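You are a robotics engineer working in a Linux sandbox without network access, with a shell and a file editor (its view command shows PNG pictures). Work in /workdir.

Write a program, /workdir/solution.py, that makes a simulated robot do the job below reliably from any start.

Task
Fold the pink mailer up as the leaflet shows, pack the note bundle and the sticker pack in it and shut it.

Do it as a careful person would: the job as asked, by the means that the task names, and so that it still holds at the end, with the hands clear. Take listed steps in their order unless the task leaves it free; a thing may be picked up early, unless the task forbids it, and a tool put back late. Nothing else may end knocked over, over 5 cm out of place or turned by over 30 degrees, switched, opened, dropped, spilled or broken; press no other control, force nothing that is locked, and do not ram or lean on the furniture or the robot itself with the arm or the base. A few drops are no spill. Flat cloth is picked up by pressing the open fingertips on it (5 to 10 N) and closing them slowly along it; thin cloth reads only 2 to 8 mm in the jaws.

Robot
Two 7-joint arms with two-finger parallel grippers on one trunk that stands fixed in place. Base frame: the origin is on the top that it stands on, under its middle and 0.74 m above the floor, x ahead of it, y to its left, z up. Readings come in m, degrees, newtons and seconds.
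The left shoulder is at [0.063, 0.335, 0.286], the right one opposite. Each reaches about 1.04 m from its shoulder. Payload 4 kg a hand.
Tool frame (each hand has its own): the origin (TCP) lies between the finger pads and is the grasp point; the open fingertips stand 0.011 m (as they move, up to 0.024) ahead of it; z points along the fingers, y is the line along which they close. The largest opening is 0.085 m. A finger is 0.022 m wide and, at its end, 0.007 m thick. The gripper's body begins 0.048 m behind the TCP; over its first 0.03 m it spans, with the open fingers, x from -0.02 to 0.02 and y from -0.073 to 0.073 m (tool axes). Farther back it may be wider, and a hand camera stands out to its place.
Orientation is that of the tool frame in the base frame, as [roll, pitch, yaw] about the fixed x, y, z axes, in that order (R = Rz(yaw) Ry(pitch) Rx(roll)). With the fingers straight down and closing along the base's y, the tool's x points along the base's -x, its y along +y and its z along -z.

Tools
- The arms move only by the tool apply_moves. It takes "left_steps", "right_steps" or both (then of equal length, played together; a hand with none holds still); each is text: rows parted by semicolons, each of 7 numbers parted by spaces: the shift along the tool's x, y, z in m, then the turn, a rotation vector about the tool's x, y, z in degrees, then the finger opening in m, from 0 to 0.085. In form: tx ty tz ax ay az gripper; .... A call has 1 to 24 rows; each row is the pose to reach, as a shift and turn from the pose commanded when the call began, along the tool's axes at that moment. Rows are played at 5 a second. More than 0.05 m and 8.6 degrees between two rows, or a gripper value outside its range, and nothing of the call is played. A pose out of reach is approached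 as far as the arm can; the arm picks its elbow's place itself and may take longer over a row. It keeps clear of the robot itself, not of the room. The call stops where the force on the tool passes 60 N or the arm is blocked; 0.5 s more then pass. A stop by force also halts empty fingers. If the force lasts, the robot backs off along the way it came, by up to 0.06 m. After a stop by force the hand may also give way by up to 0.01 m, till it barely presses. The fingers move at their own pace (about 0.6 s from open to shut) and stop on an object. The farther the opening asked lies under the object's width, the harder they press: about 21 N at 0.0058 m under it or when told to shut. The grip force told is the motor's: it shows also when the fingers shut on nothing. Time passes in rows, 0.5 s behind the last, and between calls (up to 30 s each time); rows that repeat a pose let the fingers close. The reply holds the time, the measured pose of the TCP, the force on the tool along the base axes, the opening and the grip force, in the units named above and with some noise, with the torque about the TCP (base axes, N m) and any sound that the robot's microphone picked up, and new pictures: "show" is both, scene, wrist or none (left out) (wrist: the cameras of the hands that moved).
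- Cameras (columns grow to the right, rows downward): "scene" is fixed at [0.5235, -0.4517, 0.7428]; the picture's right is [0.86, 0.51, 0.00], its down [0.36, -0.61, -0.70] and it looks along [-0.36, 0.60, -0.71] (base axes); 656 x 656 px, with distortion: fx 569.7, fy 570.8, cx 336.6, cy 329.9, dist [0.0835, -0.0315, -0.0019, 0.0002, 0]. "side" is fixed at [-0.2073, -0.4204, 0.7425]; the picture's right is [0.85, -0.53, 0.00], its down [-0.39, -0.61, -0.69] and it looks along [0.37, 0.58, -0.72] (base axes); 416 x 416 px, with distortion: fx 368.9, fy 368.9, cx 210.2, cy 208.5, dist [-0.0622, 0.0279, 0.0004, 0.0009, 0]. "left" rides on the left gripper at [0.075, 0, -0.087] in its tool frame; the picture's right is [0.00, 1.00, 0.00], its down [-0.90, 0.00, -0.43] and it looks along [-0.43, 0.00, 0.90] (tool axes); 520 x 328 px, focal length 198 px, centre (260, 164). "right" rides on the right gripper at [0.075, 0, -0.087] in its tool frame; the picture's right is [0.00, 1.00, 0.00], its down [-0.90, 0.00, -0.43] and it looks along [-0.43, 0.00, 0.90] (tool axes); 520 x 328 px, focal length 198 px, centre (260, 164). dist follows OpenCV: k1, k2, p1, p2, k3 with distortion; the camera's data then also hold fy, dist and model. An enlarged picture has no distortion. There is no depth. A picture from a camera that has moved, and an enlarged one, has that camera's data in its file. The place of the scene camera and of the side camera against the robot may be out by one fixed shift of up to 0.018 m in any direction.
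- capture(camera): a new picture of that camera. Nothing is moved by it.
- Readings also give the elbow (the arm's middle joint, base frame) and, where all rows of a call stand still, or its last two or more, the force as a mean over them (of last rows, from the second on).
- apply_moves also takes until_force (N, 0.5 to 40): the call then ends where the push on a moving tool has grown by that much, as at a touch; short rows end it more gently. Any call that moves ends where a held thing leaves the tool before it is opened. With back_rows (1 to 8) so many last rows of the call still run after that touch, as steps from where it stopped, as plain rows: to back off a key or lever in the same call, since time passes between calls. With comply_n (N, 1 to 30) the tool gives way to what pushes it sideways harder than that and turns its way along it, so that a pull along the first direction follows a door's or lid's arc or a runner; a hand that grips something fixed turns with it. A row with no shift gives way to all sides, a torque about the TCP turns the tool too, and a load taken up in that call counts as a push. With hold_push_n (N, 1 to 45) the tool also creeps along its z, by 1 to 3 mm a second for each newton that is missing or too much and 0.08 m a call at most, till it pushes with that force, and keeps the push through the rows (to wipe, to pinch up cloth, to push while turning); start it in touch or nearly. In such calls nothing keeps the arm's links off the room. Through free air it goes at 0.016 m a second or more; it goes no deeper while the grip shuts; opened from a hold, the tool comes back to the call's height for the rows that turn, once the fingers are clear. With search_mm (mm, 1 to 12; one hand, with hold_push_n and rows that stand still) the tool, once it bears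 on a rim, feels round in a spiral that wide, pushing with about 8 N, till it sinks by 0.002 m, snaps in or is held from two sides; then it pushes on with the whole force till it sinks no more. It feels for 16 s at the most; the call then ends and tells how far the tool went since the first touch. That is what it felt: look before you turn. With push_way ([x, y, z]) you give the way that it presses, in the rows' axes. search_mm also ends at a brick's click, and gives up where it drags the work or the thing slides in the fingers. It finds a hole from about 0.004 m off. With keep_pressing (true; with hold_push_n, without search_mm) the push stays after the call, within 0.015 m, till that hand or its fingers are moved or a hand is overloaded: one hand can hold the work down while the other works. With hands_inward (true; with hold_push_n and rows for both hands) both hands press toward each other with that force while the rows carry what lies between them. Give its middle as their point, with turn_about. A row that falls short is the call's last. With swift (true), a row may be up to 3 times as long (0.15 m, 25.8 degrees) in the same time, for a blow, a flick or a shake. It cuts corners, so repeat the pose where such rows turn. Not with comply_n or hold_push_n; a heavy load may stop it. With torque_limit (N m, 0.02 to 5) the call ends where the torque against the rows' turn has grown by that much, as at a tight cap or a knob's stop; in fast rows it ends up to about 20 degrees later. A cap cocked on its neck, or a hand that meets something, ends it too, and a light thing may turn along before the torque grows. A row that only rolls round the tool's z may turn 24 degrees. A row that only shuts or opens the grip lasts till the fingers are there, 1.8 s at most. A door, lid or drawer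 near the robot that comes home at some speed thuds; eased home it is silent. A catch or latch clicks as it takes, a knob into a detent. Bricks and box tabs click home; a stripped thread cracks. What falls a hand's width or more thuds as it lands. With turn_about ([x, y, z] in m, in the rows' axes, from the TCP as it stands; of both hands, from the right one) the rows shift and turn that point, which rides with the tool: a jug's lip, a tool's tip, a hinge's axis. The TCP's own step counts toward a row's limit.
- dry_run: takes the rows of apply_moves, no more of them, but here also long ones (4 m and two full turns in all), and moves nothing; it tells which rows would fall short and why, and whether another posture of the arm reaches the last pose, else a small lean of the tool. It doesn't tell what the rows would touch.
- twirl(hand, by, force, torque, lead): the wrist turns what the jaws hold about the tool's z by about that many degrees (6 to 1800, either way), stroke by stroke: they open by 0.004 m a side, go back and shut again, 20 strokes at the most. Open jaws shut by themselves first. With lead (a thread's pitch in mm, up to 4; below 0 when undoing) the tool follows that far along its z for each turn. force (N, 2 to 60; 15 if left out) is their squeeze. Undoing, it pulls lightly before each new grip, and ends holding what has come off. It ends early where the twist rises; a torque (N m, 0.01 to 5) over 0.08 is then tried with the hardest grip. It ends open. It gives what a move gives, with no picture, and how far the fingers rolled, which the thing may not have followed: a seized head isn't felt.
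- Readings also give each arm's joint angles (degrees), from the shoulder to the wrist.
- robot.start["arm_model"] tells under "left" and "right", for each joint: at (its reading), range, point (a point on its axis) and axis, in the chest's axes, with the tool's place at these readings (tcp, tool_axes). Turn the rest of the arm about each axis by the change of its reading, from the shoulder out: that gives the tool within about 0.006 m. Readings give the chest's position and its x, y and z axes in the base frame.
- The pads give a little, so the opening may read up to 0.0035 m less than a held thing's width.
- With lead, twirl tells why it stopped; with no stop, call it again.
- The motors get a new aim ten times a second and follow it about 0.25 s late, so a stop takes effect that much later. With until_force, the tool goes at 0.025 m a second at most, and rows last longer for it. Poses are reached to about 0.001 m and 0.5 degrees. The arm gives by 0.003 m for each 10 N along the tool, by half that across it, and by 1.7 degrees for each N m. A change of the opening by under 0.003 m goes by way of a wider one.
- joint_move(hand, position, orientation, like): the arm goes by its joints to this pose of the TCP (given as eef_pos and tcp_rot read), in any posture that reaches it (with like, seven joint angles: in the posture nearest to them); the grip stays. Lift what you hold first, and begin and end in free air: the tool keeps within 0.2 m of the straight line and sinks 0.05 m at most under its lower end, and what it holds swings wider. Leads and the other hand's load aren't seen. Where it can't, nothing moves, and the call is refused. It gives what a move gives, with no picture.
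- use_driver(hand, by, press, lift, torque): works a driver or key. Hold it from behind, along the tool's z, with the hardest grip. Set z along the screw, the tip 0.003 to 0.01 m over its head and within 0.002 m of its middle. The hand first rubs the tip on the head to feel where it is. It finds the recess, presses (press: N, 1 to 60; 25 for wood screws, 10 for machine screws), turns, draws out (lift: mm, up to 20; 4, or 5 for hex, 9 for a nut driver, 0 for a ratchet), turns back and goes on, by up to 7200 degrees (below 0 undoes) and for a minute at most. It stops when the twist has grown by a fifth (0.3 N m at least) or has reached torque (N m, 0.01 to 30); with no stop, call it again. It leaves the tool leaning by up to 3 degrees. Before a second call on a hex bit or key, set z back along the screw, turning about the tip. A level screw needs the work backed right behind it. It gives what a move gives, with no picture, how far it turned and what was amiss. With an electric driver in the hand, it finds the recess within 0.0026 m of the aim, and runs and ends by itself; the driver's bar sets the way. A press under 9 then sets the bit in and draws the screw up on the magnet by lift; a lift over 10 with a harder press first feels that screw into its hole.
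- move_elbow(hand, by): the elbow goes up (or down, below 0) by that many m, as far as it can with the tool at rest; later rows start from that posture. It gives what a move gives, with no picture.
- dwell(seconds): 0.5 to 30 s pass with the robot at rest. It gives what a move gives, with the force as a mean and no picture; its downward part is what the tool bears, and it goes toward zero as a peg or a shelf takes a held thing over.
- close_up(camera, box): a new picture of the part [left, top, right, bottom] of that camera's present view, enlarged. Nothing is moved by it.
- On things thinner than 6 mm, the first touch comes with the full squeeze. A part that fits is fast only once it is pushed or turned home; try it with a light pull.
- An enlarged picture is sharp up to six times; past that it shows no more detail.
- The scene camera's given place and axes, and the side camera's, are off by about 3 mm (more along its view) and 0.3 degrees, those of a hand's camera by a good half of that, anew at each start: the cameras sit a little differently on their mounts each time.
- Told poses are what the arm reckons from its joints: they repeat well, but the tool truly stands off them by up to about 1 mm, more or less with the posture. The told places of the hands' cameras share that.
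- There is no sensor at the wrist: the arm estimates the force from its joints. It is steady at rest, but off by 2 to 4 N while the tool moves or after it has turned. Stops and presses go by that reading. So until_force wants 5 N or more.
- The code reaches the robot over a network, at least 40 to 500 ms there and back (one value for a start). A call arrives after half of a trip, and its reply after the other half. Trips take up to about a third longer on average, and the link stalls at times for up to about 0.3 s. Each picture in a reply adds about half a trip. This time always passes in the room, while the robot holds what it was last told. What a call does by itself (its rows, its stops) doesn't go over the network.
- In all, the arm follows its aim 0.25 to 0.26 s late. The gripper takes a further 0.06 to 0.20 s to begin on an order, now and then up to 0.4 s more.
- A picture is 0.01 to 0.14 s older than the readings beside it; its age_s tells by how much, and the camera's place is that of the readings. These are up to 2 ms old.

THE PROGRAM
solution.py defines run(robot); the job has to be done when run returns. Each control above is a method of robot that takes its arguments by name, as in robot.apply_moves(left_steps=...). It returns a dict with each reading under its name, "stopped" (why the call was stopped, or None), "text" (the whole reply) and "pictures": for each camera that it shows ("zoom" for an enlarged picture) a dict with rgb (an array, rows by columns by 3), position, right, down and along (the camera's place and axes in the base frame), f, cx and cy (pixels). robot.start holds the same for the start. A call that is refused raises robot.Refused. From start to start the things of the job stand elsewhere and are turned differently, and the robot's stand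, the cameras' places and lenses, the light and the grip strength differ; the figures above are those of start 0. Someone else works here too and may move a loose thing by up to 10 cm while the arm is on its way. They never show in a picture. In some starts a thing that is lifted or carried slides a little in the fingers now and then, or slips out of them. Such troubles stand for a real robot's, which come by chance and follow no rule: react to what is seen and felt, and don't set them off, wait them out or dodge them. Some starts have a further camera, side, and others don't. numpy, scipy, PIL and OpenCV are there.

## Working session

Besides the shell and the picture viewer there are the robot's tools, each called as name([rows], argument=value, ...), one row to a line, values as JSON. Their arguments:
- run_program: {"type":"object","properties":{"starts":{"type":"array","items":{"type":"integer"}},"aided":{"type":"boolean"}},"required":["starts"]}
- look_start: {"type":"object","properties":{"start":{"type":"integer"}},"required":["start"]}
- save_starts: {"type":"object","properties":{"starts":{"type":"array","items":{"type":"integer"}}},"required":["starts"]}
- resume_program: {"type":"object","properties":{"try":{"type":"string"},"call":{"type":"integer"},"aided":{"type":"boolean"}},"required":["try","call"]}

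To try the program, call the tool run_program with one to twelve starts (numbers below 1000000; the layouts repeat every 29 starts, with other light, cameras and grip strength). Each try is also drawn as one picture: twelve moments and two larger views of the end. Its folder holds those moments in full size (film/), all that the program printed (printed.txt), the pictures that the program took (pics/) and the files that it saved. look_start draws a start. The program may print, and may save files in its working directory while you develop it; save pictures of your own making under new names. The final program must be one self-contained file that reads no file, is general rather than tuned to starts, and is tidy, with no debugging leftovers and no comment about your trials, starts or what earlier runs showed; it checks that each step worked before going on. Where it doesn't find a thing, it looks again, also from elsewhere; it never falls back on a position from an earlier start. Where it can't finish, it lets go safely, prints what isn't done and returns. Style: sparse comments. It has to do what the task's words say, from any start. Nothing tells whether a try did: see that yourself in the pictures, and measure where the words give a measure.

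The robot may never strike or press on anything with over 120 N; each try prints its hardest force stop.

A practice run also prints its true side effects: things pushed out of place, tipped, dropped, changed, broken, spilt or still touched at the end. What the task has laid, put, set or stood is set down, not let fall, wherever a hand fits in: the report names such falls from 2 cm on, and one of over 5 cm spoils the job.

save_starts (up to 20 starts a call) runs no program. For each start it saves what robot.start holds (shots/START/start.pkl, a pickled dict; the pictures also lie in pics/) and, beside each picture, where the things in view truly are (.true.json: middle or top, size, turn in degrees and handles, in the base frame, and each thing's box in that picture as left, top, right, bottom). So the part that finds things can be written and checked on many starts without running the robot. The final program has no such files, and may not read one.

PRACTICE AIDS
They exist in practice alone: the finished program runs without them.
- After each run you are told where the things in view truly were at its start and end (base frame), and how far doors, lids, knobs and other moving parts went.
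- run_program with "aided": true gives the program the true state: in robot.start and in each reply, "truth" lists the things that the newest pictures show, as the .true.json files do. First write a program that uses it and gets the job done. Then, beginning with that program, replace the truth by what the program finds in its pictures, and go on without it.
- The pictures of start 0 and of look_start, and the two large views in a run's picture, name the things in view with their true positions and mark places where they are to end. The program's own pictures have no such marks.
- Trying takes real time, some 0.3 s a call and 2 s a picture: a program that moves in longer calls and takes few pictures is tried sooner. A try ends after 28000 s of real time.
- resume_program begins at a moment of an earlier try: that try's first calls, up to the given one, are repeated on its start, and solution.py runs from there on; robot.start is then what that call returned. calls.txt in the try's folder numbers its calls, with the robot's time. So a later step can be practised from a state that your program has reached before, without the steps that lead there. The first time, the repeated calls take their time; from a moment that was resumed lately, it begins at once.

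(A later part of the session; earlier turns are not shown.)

```bash
cd /workdir && wc -l src/*.py && cat src/50_sight.py
```

```text
  128 src/10_math.py
   84 src/20_body.py
  104 src/30_card.py
  191 src/40_arms.py
  238 src/50_sight.py
  203 src/60_paths.py
   76 src/65_choose.py
  370 src/70_job.py
   91 src/dev.py
 1485 total
# ---------------------------------------------------------------- seeing

CELL = 3
GRID = np.stack(np.meshgrid(np.arange(-150, 510, CELL), np.arange(-600, 600, CELL), [0], indexing='ij'), -1)[:, :, 0] * MM
FRINGE = {'pink': 1.2, 'white': 0.5, 'blue': 0.0}
MOUNT_DOUBT = {'left': (1.7, 0.17), 'right': (1.7, 0.17), 'scene': (10, 0.35)}


def sample(image, pixels):
    if not pixels.size:
        return np.zeros(pixels.shape[:-1])
    pixels = pixels.astype(np.float32)
    return cv2.remap(image.astype(np.float32), pixels.reshape(len(pixels), -1, 2), None, cv2.INTER_LINEAR).reshape(pixels.shape[:-1])


class View:
    """A picture sorted into colours, with the parts that the robot hides left out."""

    def __init__(self, camera, picture, body, mount):
        self.camera = camera
        self.shape = picture['rgb'].shape[:2]
        self.focal = np.array([picture['f'], picture.get('fy', picture['f'])])
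        self.centre = np.array([picture['cx'], picture['cy']]) - 0.5
        self.position = np.array(picture['position'])
        self.axes = np.array([picture[axis] for axis in ('right', 'down', 'along')]).T
        self.position, self.axes = self.remounted(mount)
        rgb = picture['rgb'].astype(np.float32)
        if picture.get('dist') is not None:
            rgb = cv2.undistort(rgb, np.vstack([np.c_[np.diag(self.focal), self.centre], Z]), np.array(picture['dist']))
        r, g, b = cv2.split(cv2.GaussianBlur(rgb, (0, 0), 0.6) + 8)
        red, blue = np.log(r / g), np.log(b / g)
        green = (red < -0.07) & (blue < -0.06)
        pink = (red > np.interp(r, (150, 245), (0.15, 0.02))) & (blue > -0.06 - 0.2 * red) & (r > 50)
        self.clear = ~self._behind(body) | green & (red < -0.12) & (g > 75) | pink & (red > 0.18) & (r > 120)
        self.colours = {
            'green': green, 'pink': pink, 'ground': green | pink, 'card': 1.4 * pink - 0.6 * green - 0.4,
            'white': (np.abs(red) < 0.1) & (np.abs(blue) < 0.13) & (g > 130) & ~green,
            'blue': (blue > 0.1) & (red < -0.03), 'ochre': (red > 0) & (blue < -0.13)}
        self.contrast = {'pink': r - g, 'blue': b - np.maximum(r, g), 'white': np.minimum(r, g) - 2 * np.abs(r - g)}

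    def remounted(self, mount):
        return self.position + self.axes @ mount[:3] * MM, self.axes @ cv2.Rodrigues(np.radians(mount[3:]))[0]

    def _behind(self, balls):
        height, width = self.shape
        pixels = np.stack(np.meshgrid(np.arange(1.5, width, 4), np.arange(1.5, height, 4)), -1)
        rays = np.dstack([(pixels - self.centre) / self.focal, np.ones(pixels.shape[:2])])
        to = (balls[:, :3] - self.position) @ self.axes
        squared = (to ** 2).sum(1) - (balls[:, 3] + 0.004) ** 2
        hit = rays @ to[squared > 0].T > np.sqrt(squared[squared > 0]) * np.linalg.norm(rays, axis=2, keepdims=True)
        return cv2.resize(hit.any(2).astype(np.float32), (width, height)) > 0.1

    def project(self, points, mount=np.zeros(6)):
        """The points' pixels, and how many pixels a mm spans there (0 behind the camera)."""
        position, axes = self.remounted(mount)
        local = (points - position) @ axes
        depth = np.maximum(local[..., 2:], 0.015)
        return local[..., :2] / depth * self.focal + self.centre, (self.focal[0] * MM / depth * (depth > 0.015))[..., 0]

    def silhouette(self, faces):
        mask = np.zeros(self.shape, np.uint8)
        pixels, scale = self.project(np.vstack(faces))
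        cuts = np.cumsum([len(face) for face in faces[:-1]])
        for corners, ahead in zip(np.split(np.round(pixels * 8).astype(np.int32), cuts), np.split(scale > 0, cuts)):
            if ahead.sum() > 2:
                cv2.fillPoly(mask, [corners[ahead]], 1, shift=3)
        return mask

    def outline(self, faces):
        """The numbers of those of the faces' points that show on their outline, and the outward normals there."""
        pixels, scale = self.project(np.vstack(faces))
        ahead, behind = (self.project(np.vstack([np.roll(face, step, 0) for face in faces]))[0] for step in (1, -1))
        normals = (ahead - behind)[:, ::-1] * (1, -1)
        normals /= np.linalg.norm(normals, axis=1, keepdims=True) + 1e-9
        mask = self.silhouette(faces)
        way = sample(mask, pixels - 2.5 * normals) - sample(mask, pixels + 2.5 * normals)
        shown = np.minimum(sample(self.clear, pixels - 2.5 * normals), sample(self.clear, pixels + 6 * normals)) > 0.5
        numbers = np.flatnonzero((np.abs(way) > 0.8) & (scale > 0) & shown)
        return numbers, (normals * np.sign(way)[:, None])[numbers]

    def edges(self, faces, colour, reach):
        """Those points of the outline that have the colour's edge within reach (mm), their normals and that edge."""
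        numbers, normals = self.outline(faces)
        pixels, scale = self.project(np.vstack(faces)[numbers])
        fringe = FRINGE[colour] * scale[:, None] * normals
        along = np.linspace(-1, 1, 41)
        line = pixels[:, None] + normals[:, None] * ((1.5 + reach * scale)[:, None] * along)[..., None]

        def at(image, shift):
            return sample(image, line + (fringe + shift * normals)[:, None])

        drop = at(self.contrast[colour], -1) - at(self.contrast[colour], 1)
        ends = np.minimum(at(self.colours[colour], -2.5), at(self.clear & ~self.colours[colour], 2.5)) > 0.5
        peak = (drop >= np.roll(drop, 1, 1)) & (drop >= np.roll(drop, -1, 1)) & (np.abs(along) < 1) & (drop > 10)
        merit = ends * peak * drop * (1 - 0.6 * along ** 2)
        found = np.flatnonzero(merit.max(1) > 0)
        return numbers[found], normals[found], line[found, merit[found].argmax(1)]


def fit(views, faces_of, guess, doubt, colour, mount_doubt=0.3):
    """Move a model's outline onto a colour's edges; gives its values and by how much each camera seems to be off."""
    size = len(guess)
    start = np.r_[guess, np.zeros(6 * len(MOUNT_DOUBT))]
    doubt = np.r_[doubt, mount_doubt * np.repeat(list(MOUNT_DOUBT.values()), 3)]

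    def unpack(x):
        values = start + x * doubt
        return values[:size], dict(zip(MOUNT_DOUBT, values[size:].reshape(-1, 6)))

    def errors(x):
        values, mounts = unpack(x)
        points, result = np.vstack(faces_of(values)), []
        for view, (found, normals, targets) in zip(views, edges):
            pixels, scale = view.project(points[found], mounts[view.camera])
            result.append(((pixels - targets) * normals).sum(1) / np.hypot(0.6, scale))
        return np.concatenate(result)

    x = np.zeros(len(start))
    for reach in (14, 10, 7, 4, 3, 2):
        edges = [view.edges(faces_of(unpack(x)[0]), colour, reach) for view in views]
        error = errors(x)
        slopes = np.array([errors(x + 0.002 * step) - error for step in np.eye(len(x))]).T / 0.002
        change = np.zeros(len(x))
        for _ in range(4):
            weighted = slopes.T / (reach ** 2 / 4 + (error + slopes @ change) ** 2)
            change = -np.linalg.solve(weighted @ slopes + np.eye(len(x)), weighted @ error + x)
        x += change
    return unpack(x)


def from_above(views, colour, height):
    """How much of a colour the views show over each cell of the table at this height (mm), and where they show anything."""
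    total, weight = np.zeros((2, *GRID.shape[:2]))
    for view in views:
        pixels, scale = view.project(GRID + Z * height * MM)
        total += scale ** 2 * sample(view.colours[colour] * view.clear, pixels)
        weight += scale ** 2 * sample(view.clear, pixels)
    return (total / (weight + 0.005)).astype(np.float32), weight > 0.02


def cells(points):
    index = np.round((points[:, :2] - GRID[0, 0, :2]) / (CELL * MM)).astype(int)
    return tuple(np.clip(index, 0, np.array(GRID.shape[:2]) - 1).T)


def scan(views, pattern, yaws):
    """The place where a pattern, a list of colours with their points, fits best, and how well (up to 1)."""
    layers = [[(from_above(views, colour, points[levels == level, 2].mean())[0], points[levels == level], len(points))
               for level in np.unique(levels)] for colour, points in pattern for levels in [points[:, 2] // 12]]

    def agreement(image, points, count):
        offsets = np.round(points @ rot(Z, yaw).T / CELL).astype(int)[:, :2]
        half = np.abs(offsets).max(0)
        kernel = np.zeros(2 * half + 1, np.float32)
        np.add.at(kernel, tuple((offsets + half).T), 1 / count)
        return cv2.filter2D(image, -1, kernel, borderType=cv2.BORDER_CONSTANT)

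    places = []
    for yaw in yaws:
        parts = [sum(agreement(*layer) for layer in part) for part in layers]
        merit = (np.mean(parts, 0) + np.min(parts, 0)) / 2
        places.append((merit.max(), Frame(*GRID[np.unravel_index(merit.argmax(), merit.shape)][:2], yaw)))
    return max(places)


def patch(x0, x1, y0, y1):
    return np.array(list(product(np.linspace(x0, x1, 7), np.linspace(y0, y1, 7), [ITEM_HEIGHT])))


def item_pattern(name):
    x, y = np.array(ITEMS[name]) / 2
    around = ('ground', np.vstack([patch(-x, x, s * (y + 5), s * (y + 12)) for s in (1, -1)]
                                  + [patch(s * (x + 5), s * (x + 12), -y, y) for s in (1, -1)]))
    if name == 'note bundle':
        return [*(('white', patch(s * 17, s * 40, -21, 21)) for s in (1, -1)), ('ochre', patch(-9, 9, -21, 21)), around]
    return [*(('blue', patch(s * 12, s * 28, -20, 20)) for s in (1, -1)), around]


def find_item(views, name):
    pattern = item_pattern(name)
    merit, place = scan(views, pattern, range(0, 180, 10))
    return merit, Frame(*fit(views, lambda values: item_faces(name, Frame(*values)), place, (5, 5, 8) * np.array([MM, MM, 1]),
                             pattern[0][0])[0])


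def cover(views, frame, angles):
    """The pink area (square mm, in all views) that this mailer explains, less what else it would cover."""
    faces, total = card_faces(frame, angles), 0.0
    for view in views:
        span = max(np.linalg.norm(view.position - frame.at((0, 0, 0))), 0.15) / MM / view.focal[0]
        total += span ** 2 * view.colours['card'][(view.silhouette(faces) > 0) & view.clear].sum()
    return total


def support(views, faces, colour):
    """The share of an outline that lies on the colour's edge."""
    return sum(len(view.edges(faces, colour, 1.5)[0]) for view in views) / (sum(len(view.outline(faces)[0]) for view in views) + 10)


def fit_mailer(views, frame, angles, doubts, mount_doubt=0.3):
    def unpack(values):
        return Frame(*values[:3]), {**angles, **dict(zip(doubts, values[3:]))}

    values, mounts = fit(views, lambda values: card_faces(*unpack(values)), [*frame, *(angles.get(name, 0) for name in doubts)],
                         [0.02, 0.02, 8, *doubts.values()], 'pink', mount_doubt)
    return (*unpack(values), mounts)


def settle(views, frame, angles, doubts):
    """Fit the mailer, try the doubtful creases all through their range, and fit it again."""
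    frame = fit_mailer(views, frame, angles, doubts)[0]
    angles, guess = dict(angles), angles
    for name in 2 * [name for name in PANELS if doubts.get(name, 0) > 10]:
        def merit(angle):
            return cover(views, frame, {**angles, name: angle}) - 25 * min(abs(angle - guess.get(name, 0)), 25)

        angles[name] = max([guess.get(name, 0), *range(-48 if name == 'lid' else 0, 105, 8)], key=merit)
    if angles != guess or True:
        frame, angles, _ = fit_mailer(views, frame, angles, doubts)
    return cover(views, frame, angles), frame, angles


def find_mailer(views, angles, yaws):
    return scan(views, [('card', card_balls(TABLE, angles)[:, :3] / MM)], yaws)


def calibrate(views, frame):
    """How each camera truly sits on its mount, from where the views show the flat blank."""
    mounts = {camera: np.zeros(6) for camera in MOUNT_DOUBT}
    fixed = [view for view in views if view.camera == 'scene']
    shift = (frame.at((0, 0, 0)) - find_mailer(fixed, {}, [frame.yaw])[1].at((0, 0, 0))) / MM
    if np.linalg.norm(shift) < 60:
        mounts['scene'][:2] = (shift @ fixed[0].axes)[:2]
    for view in fixed:
        view.position, view.axes = view.remounted(mounts['scene'])
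    return {camera: mounts[camera] + mount for camera, mount in fit_mailer(views, frame, {}, {}, 1)[2].items()}
```

```bash
cd /workdir && cat src/10_math.py src/30_card.py
```

```text
import re
from functools import partial
from itertools import permutations, product
from typing import NamedTuple

import cv2
import numpy as np
from scipy.spatial.distance import cdist
from scipy.spatial.transform import Rotation

HANDS = ('left', 'right')
OTHER = {'left': 'right', 'right': 'left'}
SIGN = {'left': 1, 'right': -1}
X, Y, Z = np.eye(3)
MM = 0.001


class Trouble(Exception):
    """An attempt at a step went wrong."""


class OutOfReach(Trouble):
    """A hand cannot get to where it is wanted."""


class Stuck(Exception):
    """The job cannot go on."""


def unit(v):
    v = np.asarray(v, float)
    return v / np.linalg.norm(v)


def cos(deg):
    return np.cos(np.radians(deg))


def sin(deg):
    return np.sin(np.radians(deg))


def wrap(deg):
    return (np.asarray(deg) + 180) % 360 - 180


def heading(v):
    return float(np.degrees(np.arctan2(v[1], v[0])))


def rot(axis, deg):
    x, y, z = unit(axis)
    k = np.array([[0, -z, y], [z, 0, -x], [-y, x, 0]])
    return np.eye(3) + sin(deg) * k + (1 - cos(deg)) * k @ k


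def upright(azimuth, lean=(0, 0)):
    """Tool axes with the fingers down, the camera toward azimuth and the wrist leaning by so many degrees in x, y."""
    c, s = cos(azimuth), sin(azimuth)
    R = np.array([[c, s, 0], [s, -c, 0], [0, 0, -1.0]])
    angle = np.hypot(*lean)
    return rot([-lean[1], lean[0], 0], angle) @ R if angle > 1e-6 else R


def azimuth_and_lean(R):
    up = -R[:, 2]
    lean = up[:2] / (np.hypot(*up[:2]) + 1e-12) * np.degrees(np.arccos(np.clip(up[2], -1, 1)))
    return -heading(upright(0, lean).T @ R[:, 0]), lean


def tip_ahead(width):
    """How far the fingertips stand ahead of the TCP at this opening."""
    return float(np.sqrt(0.0571 ** 2 - (width / 2 - 0.0053) ** 2) - 0.0326)


class Pose(NamedTuple):
    p: np.ndarray
    R: np.ndarray
    width: float

    @property
    def tip(self):
        return self.p + self.R[:, 2] * tip_ahead(self.width)

    def shifted(self, by):
        return self._replace(p=self.p + by)

    def raised(self, mm):
        return self.shifted(Z * mm * MM)

    def backed(self, mm):
        return self.shifted(-self.R[:, 2] * mm * MM)

    def opened(self, mm):
        return self._replace(width=mm * MM)

    def pressing(self, newtons):
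        """The aim at which the arm's give makes it press straight down with this force."""
        return self.shifted(self.R @ (np.array([0.15, 0.15, 0.3]) * MM * (self.R.T @ -Z) * newtons))


class Frame(NamedTuple):
    """A place on the table. Points in it are given in mm."""
    x: float
    y: float
    yaw: float

    def at(self, points):
        return np.asarray(points, float) * MM @ rot(Z, self.yaw).T + [self.x, self.y, 0]

    def local(self, points):
        return (np.asarray(points) - [self.x, self.y, 0]) @ rot(Z, self.yaw) / MM

    def within(self, x, y, yaw):
        return Frame(*self.at((x, y, 0))[:2], self.yaw + yaw)

    def offset(self, other, radius=150):
        """How far, in mm, points at this radius may lie from their places in the other frame."""
        return np.hypot(self.x - other.x, self.y - other.y) / MM + radius * np.radians(abs(wrap(self.yaw - other.yaw)))

    def pose(self, tip, azimuth, lean=(0, 0), width=0):
        R = rot(Z, self.yaw) @ upright(azimuth, lean)
        return Pose(self.at(tip) - R[:, 2] * tip_ahead(width * MM), R, width * MM)


TABLE = Frame(0, 0, 0)


# ---------------------------------------------------------------- the mailer
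# Its frame: x along the front wall, y toward the lid, mm. A side is +1 or -1, the sign of x.

THICK = 1.6
SIDES = ((-1, 'left'), (1, 'right'))


class Panel(NamedTuple):
    parent: object
    outward: tuple
    hinge: float
    outline: np.ndarray


def _panels():
    def both(half):
        return np.array(half + [(-x, y) for x, y in reversed(half)], float)

    notch = [(10 * cos(a), -112.3 + 10 * sin(a)) for a in (0, 35, 70)]
    corner = [(53 + 20 * cos(a), 253.5 + 20 * sin(a)) for a in (0, 30, 60, 90)]
    panels = {
        'base': Panel(None, (0, 0), 0, both([(85.7, -56), (85.7, 56)])),
        'front': Panel('base', (0, -1), 56, both([(83.5, -56), (83.5, -112.3)] + notch)),
        'back': Panel('base', (0, 1), 56, both([(83.5, 56), (83.5, 112.9)])),
        'lid': Panel('back', (0, 1), 112.9, both([(77.5, 112.9), (77.5, 222.4)])),
        'flap': Panel('lid', (0, 1), 222.4, both([(73.3, 222.4)] + corner))}
    ear = np.array([(83.5, 57), (131, 57), (135, 61), (135, 95.5), (110, 109.3), (83.5, 111.3)])
    wing = np.array([(77.5, 114), (90, 117), (100, 123), (110, 134), (126, 161), (126, 199), (77.5, 217)])
    for s in (1, -1):
        def across(half):
            return both([(y, x) for x, y in half])[:, ::-1] * [s, 1]

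        panels['front ear', s] = Panel('front', (s, 0), 83.5, ear * [s, -1])
        panels['back ear', s] = Panel('back', (s, 0), 83.5, ear * [s, 1])
        panels['wing', s] = Panel('lid', (s, 0), 77.5, wing * [s, 1])
        panels['outer', s] = Panel('base', (s, 0), 85.7, across([(85.7, 56.3), (142.8, 56.3)]))
        panels['rim', s] = Panel(('outer', s), (s, 0), 142.8, across([(142.8, 54), (147.6, 54)]))
        panels['inner', s] = Panel(('rim', s), (s, 0), 147.6, across([(147.6, 53.5), (203.2, 50.5)]))
    return panels


PANELS = _panels()


def placements(angles):
    """For each panel, the turn and shift that take it from the flat blank to where these crease angles put it."""
    placed = {'base': (np.eye(3), Z * THICK / 2)}
    for name, panel in PANELS.items():
        if panel.parent:
            out = np.array([*panel.outward, 0.0])
            turn = rot([out[1], -out[0], 0], angles.get(name, 0.0))
            R, t = placed[panel.parent]
            placed[name] = (R @ turn, t + R @ (out - turn @ out) * panel.hinge)
    return placed


def on_panel(placement, points):
    R, t = placement
    return np.asarray(points, float) @ R[:, :2].T + t


def beads(corners, step):
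    """Points along the sides of a polygon."""
    return np.vstack([np.linspace(a, b, int(np.linalg.norm(b - a) / step) + 1, endpoint=False)
                      for a, b in zip(corners, np.roll(corners, -1, 0))])


def _dots(outline, step=12.0):
    low, high = outline.min(0), outline.max(0)
    grid = product(np.arange(low[0] + step, high[0], step), np.arange(low[1] + step, high[1], step))
    return np.vstack([beads(outline, step)] + [p for p in grid if cv2.pointPolygonTest(outline.astype(np.float32), p, False) > 0])


DOTS = {name: _dots(panel.outline) for name, panel in PANELS.items()}
BEADS = {name: beads(panel.outline, 5) for name, panel in PANELS.items()}


def card_faces(frame, angles):
    turn, shift = rot(Z, frame.yaw).T * MM, frame.at((0, 0, 0))
    return [on_panel(placement, BEADS[name]) @ turn + shift for name, placement in placements(angles).items()]


def card_balls(frame, angles, names=PANELS):
    placed = placements(angles)
    points = frame.at(np.vstack([on_panel(placed[name], DOTS[name]) for name in names]))
    return np.c_[points, np.full(len(points), 0.001)]


ITEMS = {'note bundle': (86, 49), 'sticker pack': (60, 44)}
ITEM_HEIGHT = 17


def item_balls(name, place):
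    x, y = np.array(ITEMS[name]) / 2 - 7
    points = place.at([(*p, ITEM_HEIGHT / 2) for p in product(np.linspace(-x, x, 5), (-y, 0, y))])
    return np.c_[points, np.full(len(points), 0.009)]


def item_faces(name, place):
    low = np.array([(1, 1, 0), (-1, 1, 0), (-1, -1, 0), (1, -1, 0)]) * (*ITEMS[name], 0) / 2
    top = low + Z * ITEM_HEIGHT
    return [place.at(beads(np.array(face), 4)) for face in [top] + [(low[i - 1], low[i], top[i], top[i - 1]) for i in range(4)]]
```

```bash
cd /workdir && cat src/70_job.py src/dev.py exp/a1.py
```

```text
# ---------------------------------------------------------------- the job

TRIES = 5
CREASE_TIME = 14
LID = ['lid', 'flap', ('wing', 1), ('wing', -1)]


class Job:
    def __init__(self, robot):
        self.arms = Arms(robot)
        self.frame = None
        self.angles = {}
        self.unsure = set()
        self.items = {}
        self.latched = set()
        self.spurned = []

    def steps(self):
        """Each step's name, the test that it is done, and the way to do it."""
        for name in ITEMS:
            yield 'clear the %s out of the way' % name, partial(self.is_clear, name), partial(self.clear_away, name)
        yield 'raise the front wall', lambda: self.angle('front') > 58, self.raise_front_wall
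        yield 'raise the back wall', lambda: self.angle('back') > 58, self.raise_back_wall
        for side, word in SIDES:
            yield 'fold in the %s ears' % word, partial(self.ears_are_in, side), partial(self.fold_ears, side)
        for side, word in SIDES[::-1]:
            yield 'lock the %s side wall' % word, partial(self.side_is_locked, side), partial(self.roll_side, side)
        for name in ITEMS:
            yield 'pack the ' + name, partial(self.is_packed, name), partial(self.pack, name)
        yield 'lower the lid with its wings inside', self.lid_is_down, self.lower_lid
        yield 'tuck in the flap', self.is_shut, self.tuck_flap

    def achieve(self, what, done, act):
        for _ in range(TRIES):
            if done():
                return
            try:
                act()
            except Trouble as trouble:
                print('While trying to %s: %s.' % (what, trouble))
                self.let_go()
            self.inspect()
        if not done():
            raise Stuck('could not ' + what)

    def angle(self, name):
        return self.angles.get(name, 0.0)

    def gape(self):
        return 180 - self.angle('back') - self.angle('lid')

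    def is_clear(self, name):
        return gap(item_balls(name, self.items[name]), sweep(self.frame)) > 0.004

    def ears_are_in(self, side):
        return min(self.angle(('front ear', side)), self.angle(('back ear', side))) > 50

    def side_is_locked(self, side):
        return side in self.latched and self.angle(('outer', side)) > 78

    def is_packed(self, name):
        balls = item_balls(name, self.items[name])
        return bool((np.abs(self.frame.local(balls[:, :3])[:, :2] - (0, 3)) < (68, 46)).all())

    def lid_is_down(self):
        return self.gape() < 35 and min(self.angle(('wing', side)) for side in (1, -1)) > 70

    def is_shut(self):
        return self.gape() < 4 and self.angle('flap') > 70

    def expect(self, angles):
        self.angles.update(angles)
        self.unsure.update(angles)

    def obstacles(self, but=None):
        return [card_balls(self.frame, self.angles)] + [item_balls(*item) for item in self.items.items() if item[0] != but]

    def travel(self, goals, floor=0.035, but=None):
        self.arms.travel(goals, self.obstacles(but) if self.frame else [], floor)

    def inspect(self):
        self.travel(REST, 0.08)
        self.look()

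    def arrive(self, goals):
        """Go to where a step begins, and see that the mailer still lies as the step was planned."""
        planned = self.frame
        self.travel(goals)
        self.look()
        if self.frame.offset(planned) > 7:
            raise Trouble('the mailer has moved')
        self.frame = planned

    def let_go(self):
        arms = self.arms
        arms.resync(HANDS)
        if arms.laden and arms.measured(arms.laden).width > 0.038:
            pose = arms.aim[arms.laden]
            arms.move({arms.laden: pose.raised(8 - pose.tip[2] / MM)}, step=8, until_force=10)
        arms.laden = None
        for hand in HANDS:
            pose = arms.measured(hand)
            if pose.tip[2] < 0.16:
                pose = pose.opened(min(85, pose.width / MM + 12))
                arms.move({hand: [pose, pose, pose.backed(70)]}, step=15)

    def pin(self, hand, ready, hold, approach=()):
        way = [*approach, hold.raised(12)]
        self.arrive({hand: ready, OTHER[hand]: way[0]})
        if approach:
            self.arms.move({OTHER[hand]: way[1:]}, step=20)
        self.arms.move({hand: ready, OTHER[hand]: hold.pressing(30)}, step=6)
        self.check('pinned')
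        if abs(self.arms.measured(OTHER[hand]).tip[2] - hold.tip[2] - 0.001) > 0.005:
            raise Trouble('the holding finger met something else than the card')
        self.arms.anchor(OTHER[hand], 36)

    def turn_blank(self):
        """Turn the flat blank between two fingertips, till its front wall is clear of the robot."""
        frames = glide(self.frame, FRONT_SPOT, FLAT_LANE)
        self.arrive({hand: peg(hand, self.frame, 7).raised(15) for hand in HANDS})
        self.arms.move({hand: [peg(hand, self.frame, 7), peg(hand, self.frame)] for hand in HANDS}, step=4)
        self.check('pegs')
        self.arms.move({hand: [peg(hand, frame) for frame in frames] for hand in HANDS}, step=6)
        self.check('turned')
        self.frame = FRONT_SPOT
        self.arms.move({hand: [peg(hand, FRONT_SPOT, 4), peg(hand, FRONT_SPOT, 4).raised(30)] for hand in HANDS})

    def carry_blank(self, spot, lane):
        arms = self.arms
        hand, path = choose_carry(glide(self.frame, spot, lane))
        top = self.frame.at((0, -56.3 * cos(self.angle('front')), 0)) - self.frame.at((0, 0, 0))
        over = path[0].opened(36).shifted(0.7 * top)
        self.arrive({hand: over.raised(42), OTHER[hand]: AWAY[OTHER[hand]]})
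        arms.move({hand: [over, path[0].opened(20), path[0]]}, step=25, hold=3)
        self.check('grip')
        if arms.measured(hand).width < 0.0008:
            raise Trouble('the fingers missed the front wall')
        arms.move({hand: path[1:]}, step=20)
        self.check('carried')
        self.frame = spot
        arms.grip({hand: 25})
        arms.move({hand: path[-1].opened(25).raised(45)})

    def bring_to(self, spot, lane):
        self.achieve('bring the mailer within reach', lambda: self.frame.offset(spot) < 16, partial(self.carry_blank, spot, lane))

    def raise_front_wall(self):
        self.achieve('turn the blank', lambda: self.frame.yaw > -40, self.turn_blank)
        arms = self.arms
        hand, hold, (ready, lift, under, fold, leave) = choose_front_wall(self.frame)
        self.pin(hand, ready, hold)
        self.expect({'front': 80})
        arms.move({hand: lift}, step=5)
        self.check('lift')
        arms.move({hand: under}, step=20)
        arms.move({hand: fold})
        arms.wait(CREASE_TIME)
        self.check('over')
        arms.move({hand: leave})
        arms.move({OTHER[hand]: hold.raised(25)})

    def raise_back_wall(self):
        self.bring_to(BACK_SPOT, FLAT_LANE)
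        arms = self.arms
        ready, lift, scoop, fold, leave = back_wall_paths(self.frame)
        *approach, hold = (self.frame.pose(tip, -90, (24, -16)) for tip in ((10, -4, 80), (2, -4, 18), (0, -28, 2.5)))
        self.pin('left', ready, hold, approach)
        self.expect({'back': 82, 'lid': -22, 'flap': 16, 'front': 82})
        arms.move({'left': lift}, step=5)
        self.check('lift')
        arms.move({'left': scoop}, step=20, hold=15)
        self.check('scoop')
        arms.move({'left': fold[:7]}, step=15)
        self.check('behind')
        arms.move({'left': fold[7:]}, step=15)
        arms.wait(CREASE_TIME)
        self.check('over')
        arms.move({'left': leave[:-2]}, step=5)
        arms.move({'left': leave[-2:]}, step=20)
        arms.move({'right': [hold.raised(12), *approach[::-1]]}, step=20)

    def fold_ears(self, side):
        self.bring_to(WORK_SPOT, RAISED_LANE)
        arms, hand = self.arms, HANDS[side < 0]
        hold = base_hold(self.frame, side)
        ready, fold, leave = front_ear_paths(self.frame, side)
        self.pin(hand, ready, hold)
        self.expect({('front ear', side): 78, ('back ear', side): 78})
        arms.move({hand: fold}, hold=15)
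        self.check('ear')
        arms.move({hand: leave}, step=8)
        behind, fold, leave = back_ear_paths(self.frame, side)
        arms.move({hand: behind}, step=25)
        arms.move({hand: fold}, step=15, hold=15)
        self.check('ear')
        arms.move({hand: leave}, step=8)
        arms.move({OTHER[hand]: hold.raised(25)})

    def roll_side(self, side):
        self.bring_to(WORK_SPOT, RAISED_LANE)
        arms, hand = self.arms, HANDS[side < 0]
        hold = base_hold(self.frame, side)
        ready, lift, under, roll, _ = side_wall_paths(self.frame, side)
        strokes = squaring_path(self.frame, side)
        raised = self.angle(('outer', side)) > 30
        self.pin(hand, roll[2] if raised else strokes[0], hold)
        if not raised:
            arms.move({hand: strokes}, step=10)
            self.check('squared')
            if self.angle(('inner', side)) + self.angle(('outer', side)) < 15:
                arms.move({hand: [ready.raised(60), ready]})
                self.expect({('inner', side): 28})
                arms.move({hand: lift}, step=5)
                self.check('lift')
            arms.move({hand: under[0].raised(30)}, step=20)
            self.look()
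            if self.angle(('inner', side)) + self.angle(('outer', side)) < 15:
                raise Trouble('its edge did not come up')
        _, _, under, roll, over = side_wall_paths(self.frame, side)
        self.expect({(name, side): 90 for name in ('outer', 'rim', 'inner', 'front ear', 'back ear')})
        arms.move({hand: roll[2:] if raised else under + roll}, step=10)
        arms.move({hand: over}, step=6)
        self.check('roll')
        presses, leave = latch_paths(self.frame, side)
        arms.clicks = 0
        if -side not in self.latched:
            arms.move({OTHER[hand]: ear_hold_path(self.frame, side)}, step=10)
            self.check('earhold')
        for poised, pressed in presses:
            arms.move({hand: poised}, step=8, hold=3)
            arms.move({hand: pressed}, step=4, hold=3)
            self.check('latch')
            if arms.clicks >= 2:
                break
        arms.move({hand: leave}, step=15)
        if arms.clicks >= 2:
            self.latched.add(side)
        arms.move({OTHER[hand]: arms.aim[OTHER[hand]].raised(33)})

    def choose_grasp(self, name, turns, targets, clearance):
        around = np.vstack(self.obstacles(name))
        for grasp in grasps(name, self.items[name], turns, targets, around[around[:, 2] > 0.004]):
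            obstacles = [FIXTURES, around, arm_balls(OTHER[grasp.hand], grasp.wait)]
            if (all(rows_between(grasp.pick, pose, 0.02) > 1 for pose in self.spurned) and self.arms.route(
                    grasp.hand, grasp.pick.raised(25), grasp.put.raised(clearance), obstacles, 0.035, True)[0] < 0.004):
                return grasp

    def move_item(self, name, grasp, clearance):
        def check_hold():
            if abs(arms.measured(hand).width / MM - width) > 4.5:
                raise Trouble('it is not in the fingers')

        arms, planned = self.arms, self.items[name]
        hand, width, pick, put, wait = grasp
        try:
            self.arrive({hand: pick.opened(80).backed(50), OTHER[hand]: wait})
            place = self.items[name]
            if place._replace(yaw=planned.yaw).offset(planned) > 10 or abs(wrap(2 * (place.yaw - planned.yaw))) > 16:
                raise Trouble('it has moved')
            pick = pick.shifted((place.x - planned.x, place.y - planned.y, 0))
            arms.move({hand: [pick.opened(width + 24).backed(25), pick.opened(width + 20)]}, step=10)
        except OutOfReach:
            self.spurned.append(grasp.pick)
            raise
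        arms.grip({hand: width - 14}, hold=2)
        self.check('gripped')
        check_hold()
        arms.laden = hand
        arms.move({hand: pick.opened(width - 14).raised(25)}, step=8)
        check_hold()
        self.travel({hand: put.opened(width - 14).raised(clearance)}, but=name)
        self.check('carried')
        check_hold()
        if arms.move({hand: put.opened(width - 14).raised(-1)}, step=5, until_force=12):
            if arms.aim[hand].p[2] - put.p[2] > 0.012:
                arms.move({hand: put.opened(width - 14).raised(clearance)}, step=10)
                self.travel({hand: pick.opened(width - 14).raised(25)}, but=name)
                raise Trouble('it met something on the way down')
        self.check('down')
        arms.laden = None
        arms.grip({hand: width + 7}, hold=2)
        self.items[name] = Frame(*put.tip[:2], heading(put.R[:, 0]) + 90 * (width != ITEMS[name][1]))
        arms.move({hand: put.opened(width + 7).backed(clearance + 10)}, step=12)

    def clear_away(self, name):
        place, others = self.items[name], np.vstack([item_balls(*item) for item in self.items.items() if item[0] != name])
        busy, targets = sweep(self.frame), []
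        for x, y in product(np.arange(0.14, 0.33, 0.02), np.arange(-0.46, 0.47, 0.02)):
            if abs(y) > 0.22 and gap(np.array([[x, y, 0, 0.045]]), np.vstack([busy, others])) > 0:
                for yaw in range(0, 180, 30):
                    spot = Frame(x, y, yaw)
                    balls = item_balls(name, spot)
                    if gap(balls, busy) > 0.016 and gap(balls, others) > 0.025 and self.is_bare(name, spot):
                        targets += [(spot.within(0, 0, turn), 0, 0, others, np.hypot(x - place.x, y - place.y) / 2)
                                    for turn in (0, 180)]
        grasp = self.choose_grasp(name, (0, 90, 180, 270), sorted(targets, key=lambda target: target[-1]), 28)
        if not grasp:
            raise Stuck('no hand has room to move the ' + name)
        self.move_item(name, grasp, 28)

    def pack(self, name):
        self.bring_to(WORK_SPOT, RAISED_LANE)
        inside = [self.frame.local((*place[:2], 0))[0] for other, place in self.items.items() if other != name and self.is_packed(other)]
        lid = card_balls(self.frame, self.angles, LID)
        targets = [(self.frame.within(half * 33, 4, turn * 90), half * turn * 12, THICK, lid, 0)
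                   for half, turn in product((1, -1), (1, -1)) if all(half * x <= 0 for x in inside)]
        grasp = self.choose_grasp(name, (0, 180), targets, 78)
        if grasp:
            self.move_item(name, grasp, 78)
        else:
            self.clear_away(name)

    def lower_lid(self):
        def both(*stages):
            return {hand: [wing_grip(frame.within(0, 20 * np.clip((82 - stage[0]) / 38, 0, 1), 0), SIGN[hand], *stage)
                           for stage in stages] for hand in HANDS}

        def leave_wing(hand):
            arms.grip({hand: 28})
            out = arms.aim[hand].shifted(0.04 * (Z - arms.aim[hand].R[:, 2]) / 1.85)
            arms.move({hand: [out, out.shifted(Y * 0.075 * SIGN[hand])]}, step=20)

        self.bring_to(WORK_SPOT, RAISED_LANE)
        arms, frame, gape = self.arms, self.frame, self.gape()
        self.arrive({hand: poses[0].raised(45) for hand, poses in both((gape, 0, 64, -8)).items()})
        arms.move(both((gape, 0, 64, -8), (gape, 0, 24, -8)))
        self.check('astride')
        arms.move(both(*[(g, 0, width, -8) for g, width in np.linspace((gape, 17), (82, 0), 4)]), step=5, hold=2)
        self.check('upright')
        if min(arms.measured(hand).width for hand in HANDS) < 0.0008:
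            raise Trouble('the fingers missed a wing')
        arms.move(both(*[(82, wing, 0) for wing in range(8, 97, 8)], *[(g, 92, 0) for g in np.linspace(80, 44, 8)]))
        self.check('lowered')
        self.frame = frame.within(0, 20, 0)
        self.expect({'lid': 48, 'flap': 16, ('wing', 1): 88, ('wing', -1): 88})
        hold, press = lid_paths(self.frame)
        leave_wing('right')
        self.travel({'right': hold[0]})
        arms.move({'right': hold}, step=8)
        self.check('top')
        leave_wing('left')
        self.check('out')
        arms.move({'right': press}, step=6, hold=15)
        self.check('pressed')
        self.angles['lid'] = 82
        arms.move({'right': press[-1].raised(40)}, step=10)

    def tuck_flap(self):
        arms, hold = self.arms, rim_hold(self.frame)
        ready = flap_crease_paths(self.frame, 0)[0]
        self.pin('right', ready, hold)
        _, push, leave = flap_crease_paths(self.frame, on_panel(placements(self.angles)['flap'], (0, 272.5))[2])
        arms.move({'right': push}, step=5, hold=12)
        self.check('creased')
        arms.move({'right': leave}, step=6)
        self.expect({'lid': 53, 'flap': 60})
        self.travel({'right': tuck_paths(self.frame, 42, 60)[0]})
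        self.look()
        if self.angle('flap') < 42:
            raise Trouble('the flap did not take a crease')
        ready, tuck = tuck_paths(self.frame, self.gape(), self.angle('flap'))
        self.expect({'lid': 93, 'flap': 86})
        arms.move({'right': [ready, *tuck[:4]]}, step=5)
        self.check('folded')
        arms.move({'right': tuck[4:]}, step=5, hold=15)
        self.check('shut')
        arms.move({'right': tuck[-1].raised(40), 'left': hold.raised(30)}, step=10)


np.set_printoptions(precision=4,suppress=True,linewidth=200)
import pickle
N0=0; FINE=0
LOG=open('log.txt','w')
def log(*a):
    print(*a,file=LOG); LOG.flush()
_print=print
def print(*a,file=None):
    _print(*a,file=LOG)
NAMES={'front wall':'front','back wall':'back','lid':'lid','tuck flap':'flap'}
for _s,_w in ((1,'right'),(-1,'left')):
    for _a,_b in (('front ear','front ear'),('back ear','back ear'),('lid wing','wing'),('outer wall','outer'),('wall top','rim'),('inner wall','inner')): NAMES[_w+' '+_a]=(_b,_s)
def short(k): return k if isinstance(k,str) else ''.join(w[0] for w in k[0].split())+'-+'[k[1]>0]
class Spy:
    def __init__(s,robot):
        s.r=robot; s.start=robot.start; s.Refused=robot.Refused; s.T={}; s.n=0; s.cams=dict(robot.start.get('pictures') or {}); s.note(robot.start)
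    def note(s,r):
        s.now={t['name'].replace('pink mailer ',''):t for t in r.get('truth',[])}; s.T.update(s.now); return r
    def __getattr__(s,k):
        def f(**kw):
            r=s.note(getattr(s.r,k)(**kw)); s.n+=1
            if k=='apply_moves':
                extra=[l for l in r['text'].split('\n') if l and not l.startswith(('left_','right_','chest','time_s','left joints allow','right joints allow','stops so far'))]
                if extra: log('   >>',s.n,extra)
            return r
        return f
    def frame(s):
        t=s.T['pink mailer']; f=Frame(*t['centre'][:2],t['yaw']); ang=s.angles(); pl=placements(ang); A=[(0,0)]; B=[t['centre'][:2]]
        for n,t in s.now.items():
            if n in NAMES and 'ear' not in n and 'wing' not in n:
                p=PANELS[NAMES[n]]
                if p.parent=='base' or abs(pl[p.parent][0][2,2]-1)<1e-3 and t['pivot'][2]<0.004: A.append(np.array(p.outward)*p.hinge*MM); B.append(t['pivot'][:2])
        if len(A)<3: return f
        A=np.array(A)@[1,1j]; B=np.array(B)@[1,1j]; r=((B-B.mean())*np.conj(A-A.mean())).sum(); r/=abs(r); c=B.mean()-r*A.mean()
        return Frame(c.real,c.imag,np.degrees(np.angle(r)))
    def angles(s): return {NAMES[n]:t['now'] for n,t in s.T.items() if n in NAMES}
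class DevJob(Job):
    def __init__(s,robot):
        s.spy=Spy(robot); super().__init__(s.spy); s.cam='scene'
    def zoom(s,cam,at,size):
        if cam in HANDS:
            p,R,_=s.arms.measured(cam); A=R@CAMERA_AXES; c=dict(position=p+R@CAMERA_AT,right=A[:,0],down=A[:,1],along=A[:,2],f=197.8,cx=260,cy=164); W,H=520,328
        else:
            if cam not in s.spy.cams: s.spy.cams[cam]=s.spy.capture(camera=cam)['pictures'][cam]
            c=s.spy.cams[cam]; H,W=c['rgb'].shape[:2]
        d=np.array(at)-c['position']; z=d@c['along']; u=c['f']*(d@c['right'])/z+c['cx']; v=c['f']*(d@c['down'])/z+c['cy']; r=c['f']*size/z
        s.spy.close_up(camera=cam,box=[int(max(0,u-r)),int(max(0,v-r)),int(min(W,u+r)),int(min(H,v+r))])
    def truth(s):
        s.frame=s.spy.frame(); s.angles=s.spy.angles(); s.items={k:Frame(*s.spy.T[k]['centre'][:2],s.spy.T[k]['yaw']) for k in ITEMS if k in s.spy.T}
    def look(s,tag=None):
        import inspect as I
        tag=tag or '/'.join(f.function for f in I.stack()[1:4])
        rec=dict(tag=tag,call=s.spy.n+N0,frame=s.frame and tuple(s.frame),angles=dict(s.angles),unsure=set(s.unsure),items={k:tuple(v) for k,v in s.items.items()},hands={h:tuple(s.arms.measured(h)) for h in HANDS},pics={})
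        for cam in ('left','right','scene'):
            c=dict(s.spy.capture(camera=cam)['pictures'][cam]); c['rgb']=cv2.imencode('.png',c['rgb'])[1]; rec['pics'][cam]=c
        s.truth(); s.unsure=set(); rec.update(T=dict(s.spy.T),tframe=tuple(s.frame),tangles=dict(s.angles),titems={k:tuple(v) for k,v in s.items.items()})
        pickle.dump(rec,open('look%03d.pkl'%rec['call'],'wb'))
        s.check('LOOK '+tag.split('/')[0])
        I=[(k[0],np.round(s.spy.T[k]['centre'],3).tolist(),s.spy.T[k]['yaw'],s.spy.T[k].get('tilt')) for k in s.items]
        if I!=getattr(s,'lastI',0): log('    items',I); s.lastI=I
    def is_bare(s,name,spot):
        l,w=ITEMS[name]; P=spot.at([(a*(l/2+15),b*(w/2+35),0) for a in(1,-1) for b in (1,-1)]); ok=np.zeros(4,bool)
        for c in s.survey_pics:
            d=P-c['position']; z=d@c['along']; u=(c['f']*(d@c['right'])/z+c['cx']).astype(int); v=(c['f']*(d@c['down'])/z+c['cy']).astype(int); H,W=c['rgb'].shape[:2]
            r,g,b=c['rgb'][v.clip(0,H-1),u.clip(0,W-1)].T.astype(float); ok|=(u>=0)&(u<W)&(v>=0)&(v<H)&(((g>1.12*r)&(g>40))|((r>1.2*g)&(b>0.8*g)&(r>80)))
        return (ok|(np.linalg.norm(P[:,:2]-s.items[name][:2],axis=1)<0.06)).all()
    def achieve(s,what,*a):
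        log('==',what); super().achieve(what,*a)
    def check(s,tag,pic=0,at=(0,30,60),size=0.17):
        if pic: s.zoom(s.cam if pic==1 else pic,s.spy.frame().at(at),size)
        f=s.spy.frame(); a=s.arms; HIDE=lambda n,t: abs(t.get('now',0))<1.5 or (abs(t['now']-90)<6.5 and any(w in n for w in ('ear','outer','inner','wall top'))); m=s.spy.T['pink mailer']
        log(s.spy.n+N0,tag,'t%.0f'%a.reading['time_s'],*[f"{h[0]}{np.round(f.local(a.measured(h).tip)).astype(int)} F{np.round(a.force(h)@rot(Z,f.yaw)).astype(int)} w{a.reading[h+'_width']*1000:.1f}" for h in HANDS],'(%.0f %.0f %.1f z%.0f t%s)'%(f.x*1000,f.y*1000,f.yaw,m['centre'][2]*1000,m['tilt']),' '.join(('%s=%.1f' if FINE else '%s=%.0f')%(short(NAMES.get(n,n)),t['now']) for n,t in sorted(s.spy.now.items()) if not HIDE(n,t)))
    def joints(s): log('   J',*[np.round(s.arms.reading[h+'_joint angles']).astype(int) for h in HANDS])
    def travel(s,goals,*a,**k):
        super().travel(goals,*a,**k)
def run(robot):
    import traceback
    try: main(DevJob(robot))
    except Exception: log(traceback.format_exc()[-900:])
def A(j,s=1,tag=''):
    a=j.spy.angles(); f=j.spy.frame(); h=HANDS[s<0]; m=j.arms.measured(h)
    log(j.spy.n+N0,tag,f.local(m.tip).round().astype(int),'w%.0f'%(m.width*1e3),'g%.0f'%j.arms.reading[h+'_finger_force'],(j.arms.force(h)@rot(Z,f.yaw)).round().astype(int),' '.join('%s=%.0f'%(short(k),a[k]) for k in ['front','back']+[(n,s) for n in ('front ear','back ear','outer','rim','inner')]),'(%.1f %.1f %.1f)'%(f.x*1e3,f.y*1e3,f.yaw))
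def B(j,h,keys,tag=''):
    a=j.spy.angles(); f=j.spy.frame(); m=j.arms.measured(h)
    log(j.spy.n+N0,tag,f.local(m.tip).round(1),(j.arms.force(h)@rot(Z,f.yaw)).round().astype(int),' '.join('%s=%.0f'%(short(k),a[k]) for k in keys),'(%.1f %.1f %.1f)'%(f.x*1e3,f.y*1e3,f.yaw))
def resume(j):
    for c in ('left','right','scene'): j.spy.capture(camera=c)
    j.truth()
def TAB(j,s=1,tag=''):
    a=j.spy.angles(); f=j.spy.frame(); h=HANDS[s<0]; m=j.arms.measured(h); t=on_panel(placements(a)['inner',s],(s*203.2,0))
    log(j.spy.n+N0,tag,f.local(m.tip).round(1),'w%.1f'%(m.width*1e3),(j.arms.force(h)@rot(Z,f.yaw)).round().astype(int),' '.join('%s=%.1f'%(short(k),a.get(k,-1)) for k in ['front','back']+[(n,s) for n in ('front ear','back ear','outer','rim','inner')]),'tab %.1f %.2f'%(abs(t[0]),t[2]),'(%.1f %.1f %.1f)'%(f.x*1e3,f.y*1e3,f.yaw))
def main(j):
    j.survey_pics=[]
    for poses in SURVEY:
        j.frame=None; j.travel(poses,0.2); j.look('survey')
        j.survey_pics+=[dict(c,rgb=cv2.imdecode(c['rgb'],1)) for c in pickle.load(open('look%03d.pkl'%(j.spy.n-3),'rb'))['pics'].values()]
    for step in j.steps(): j.achieve(*step)
    log('DONE')
```

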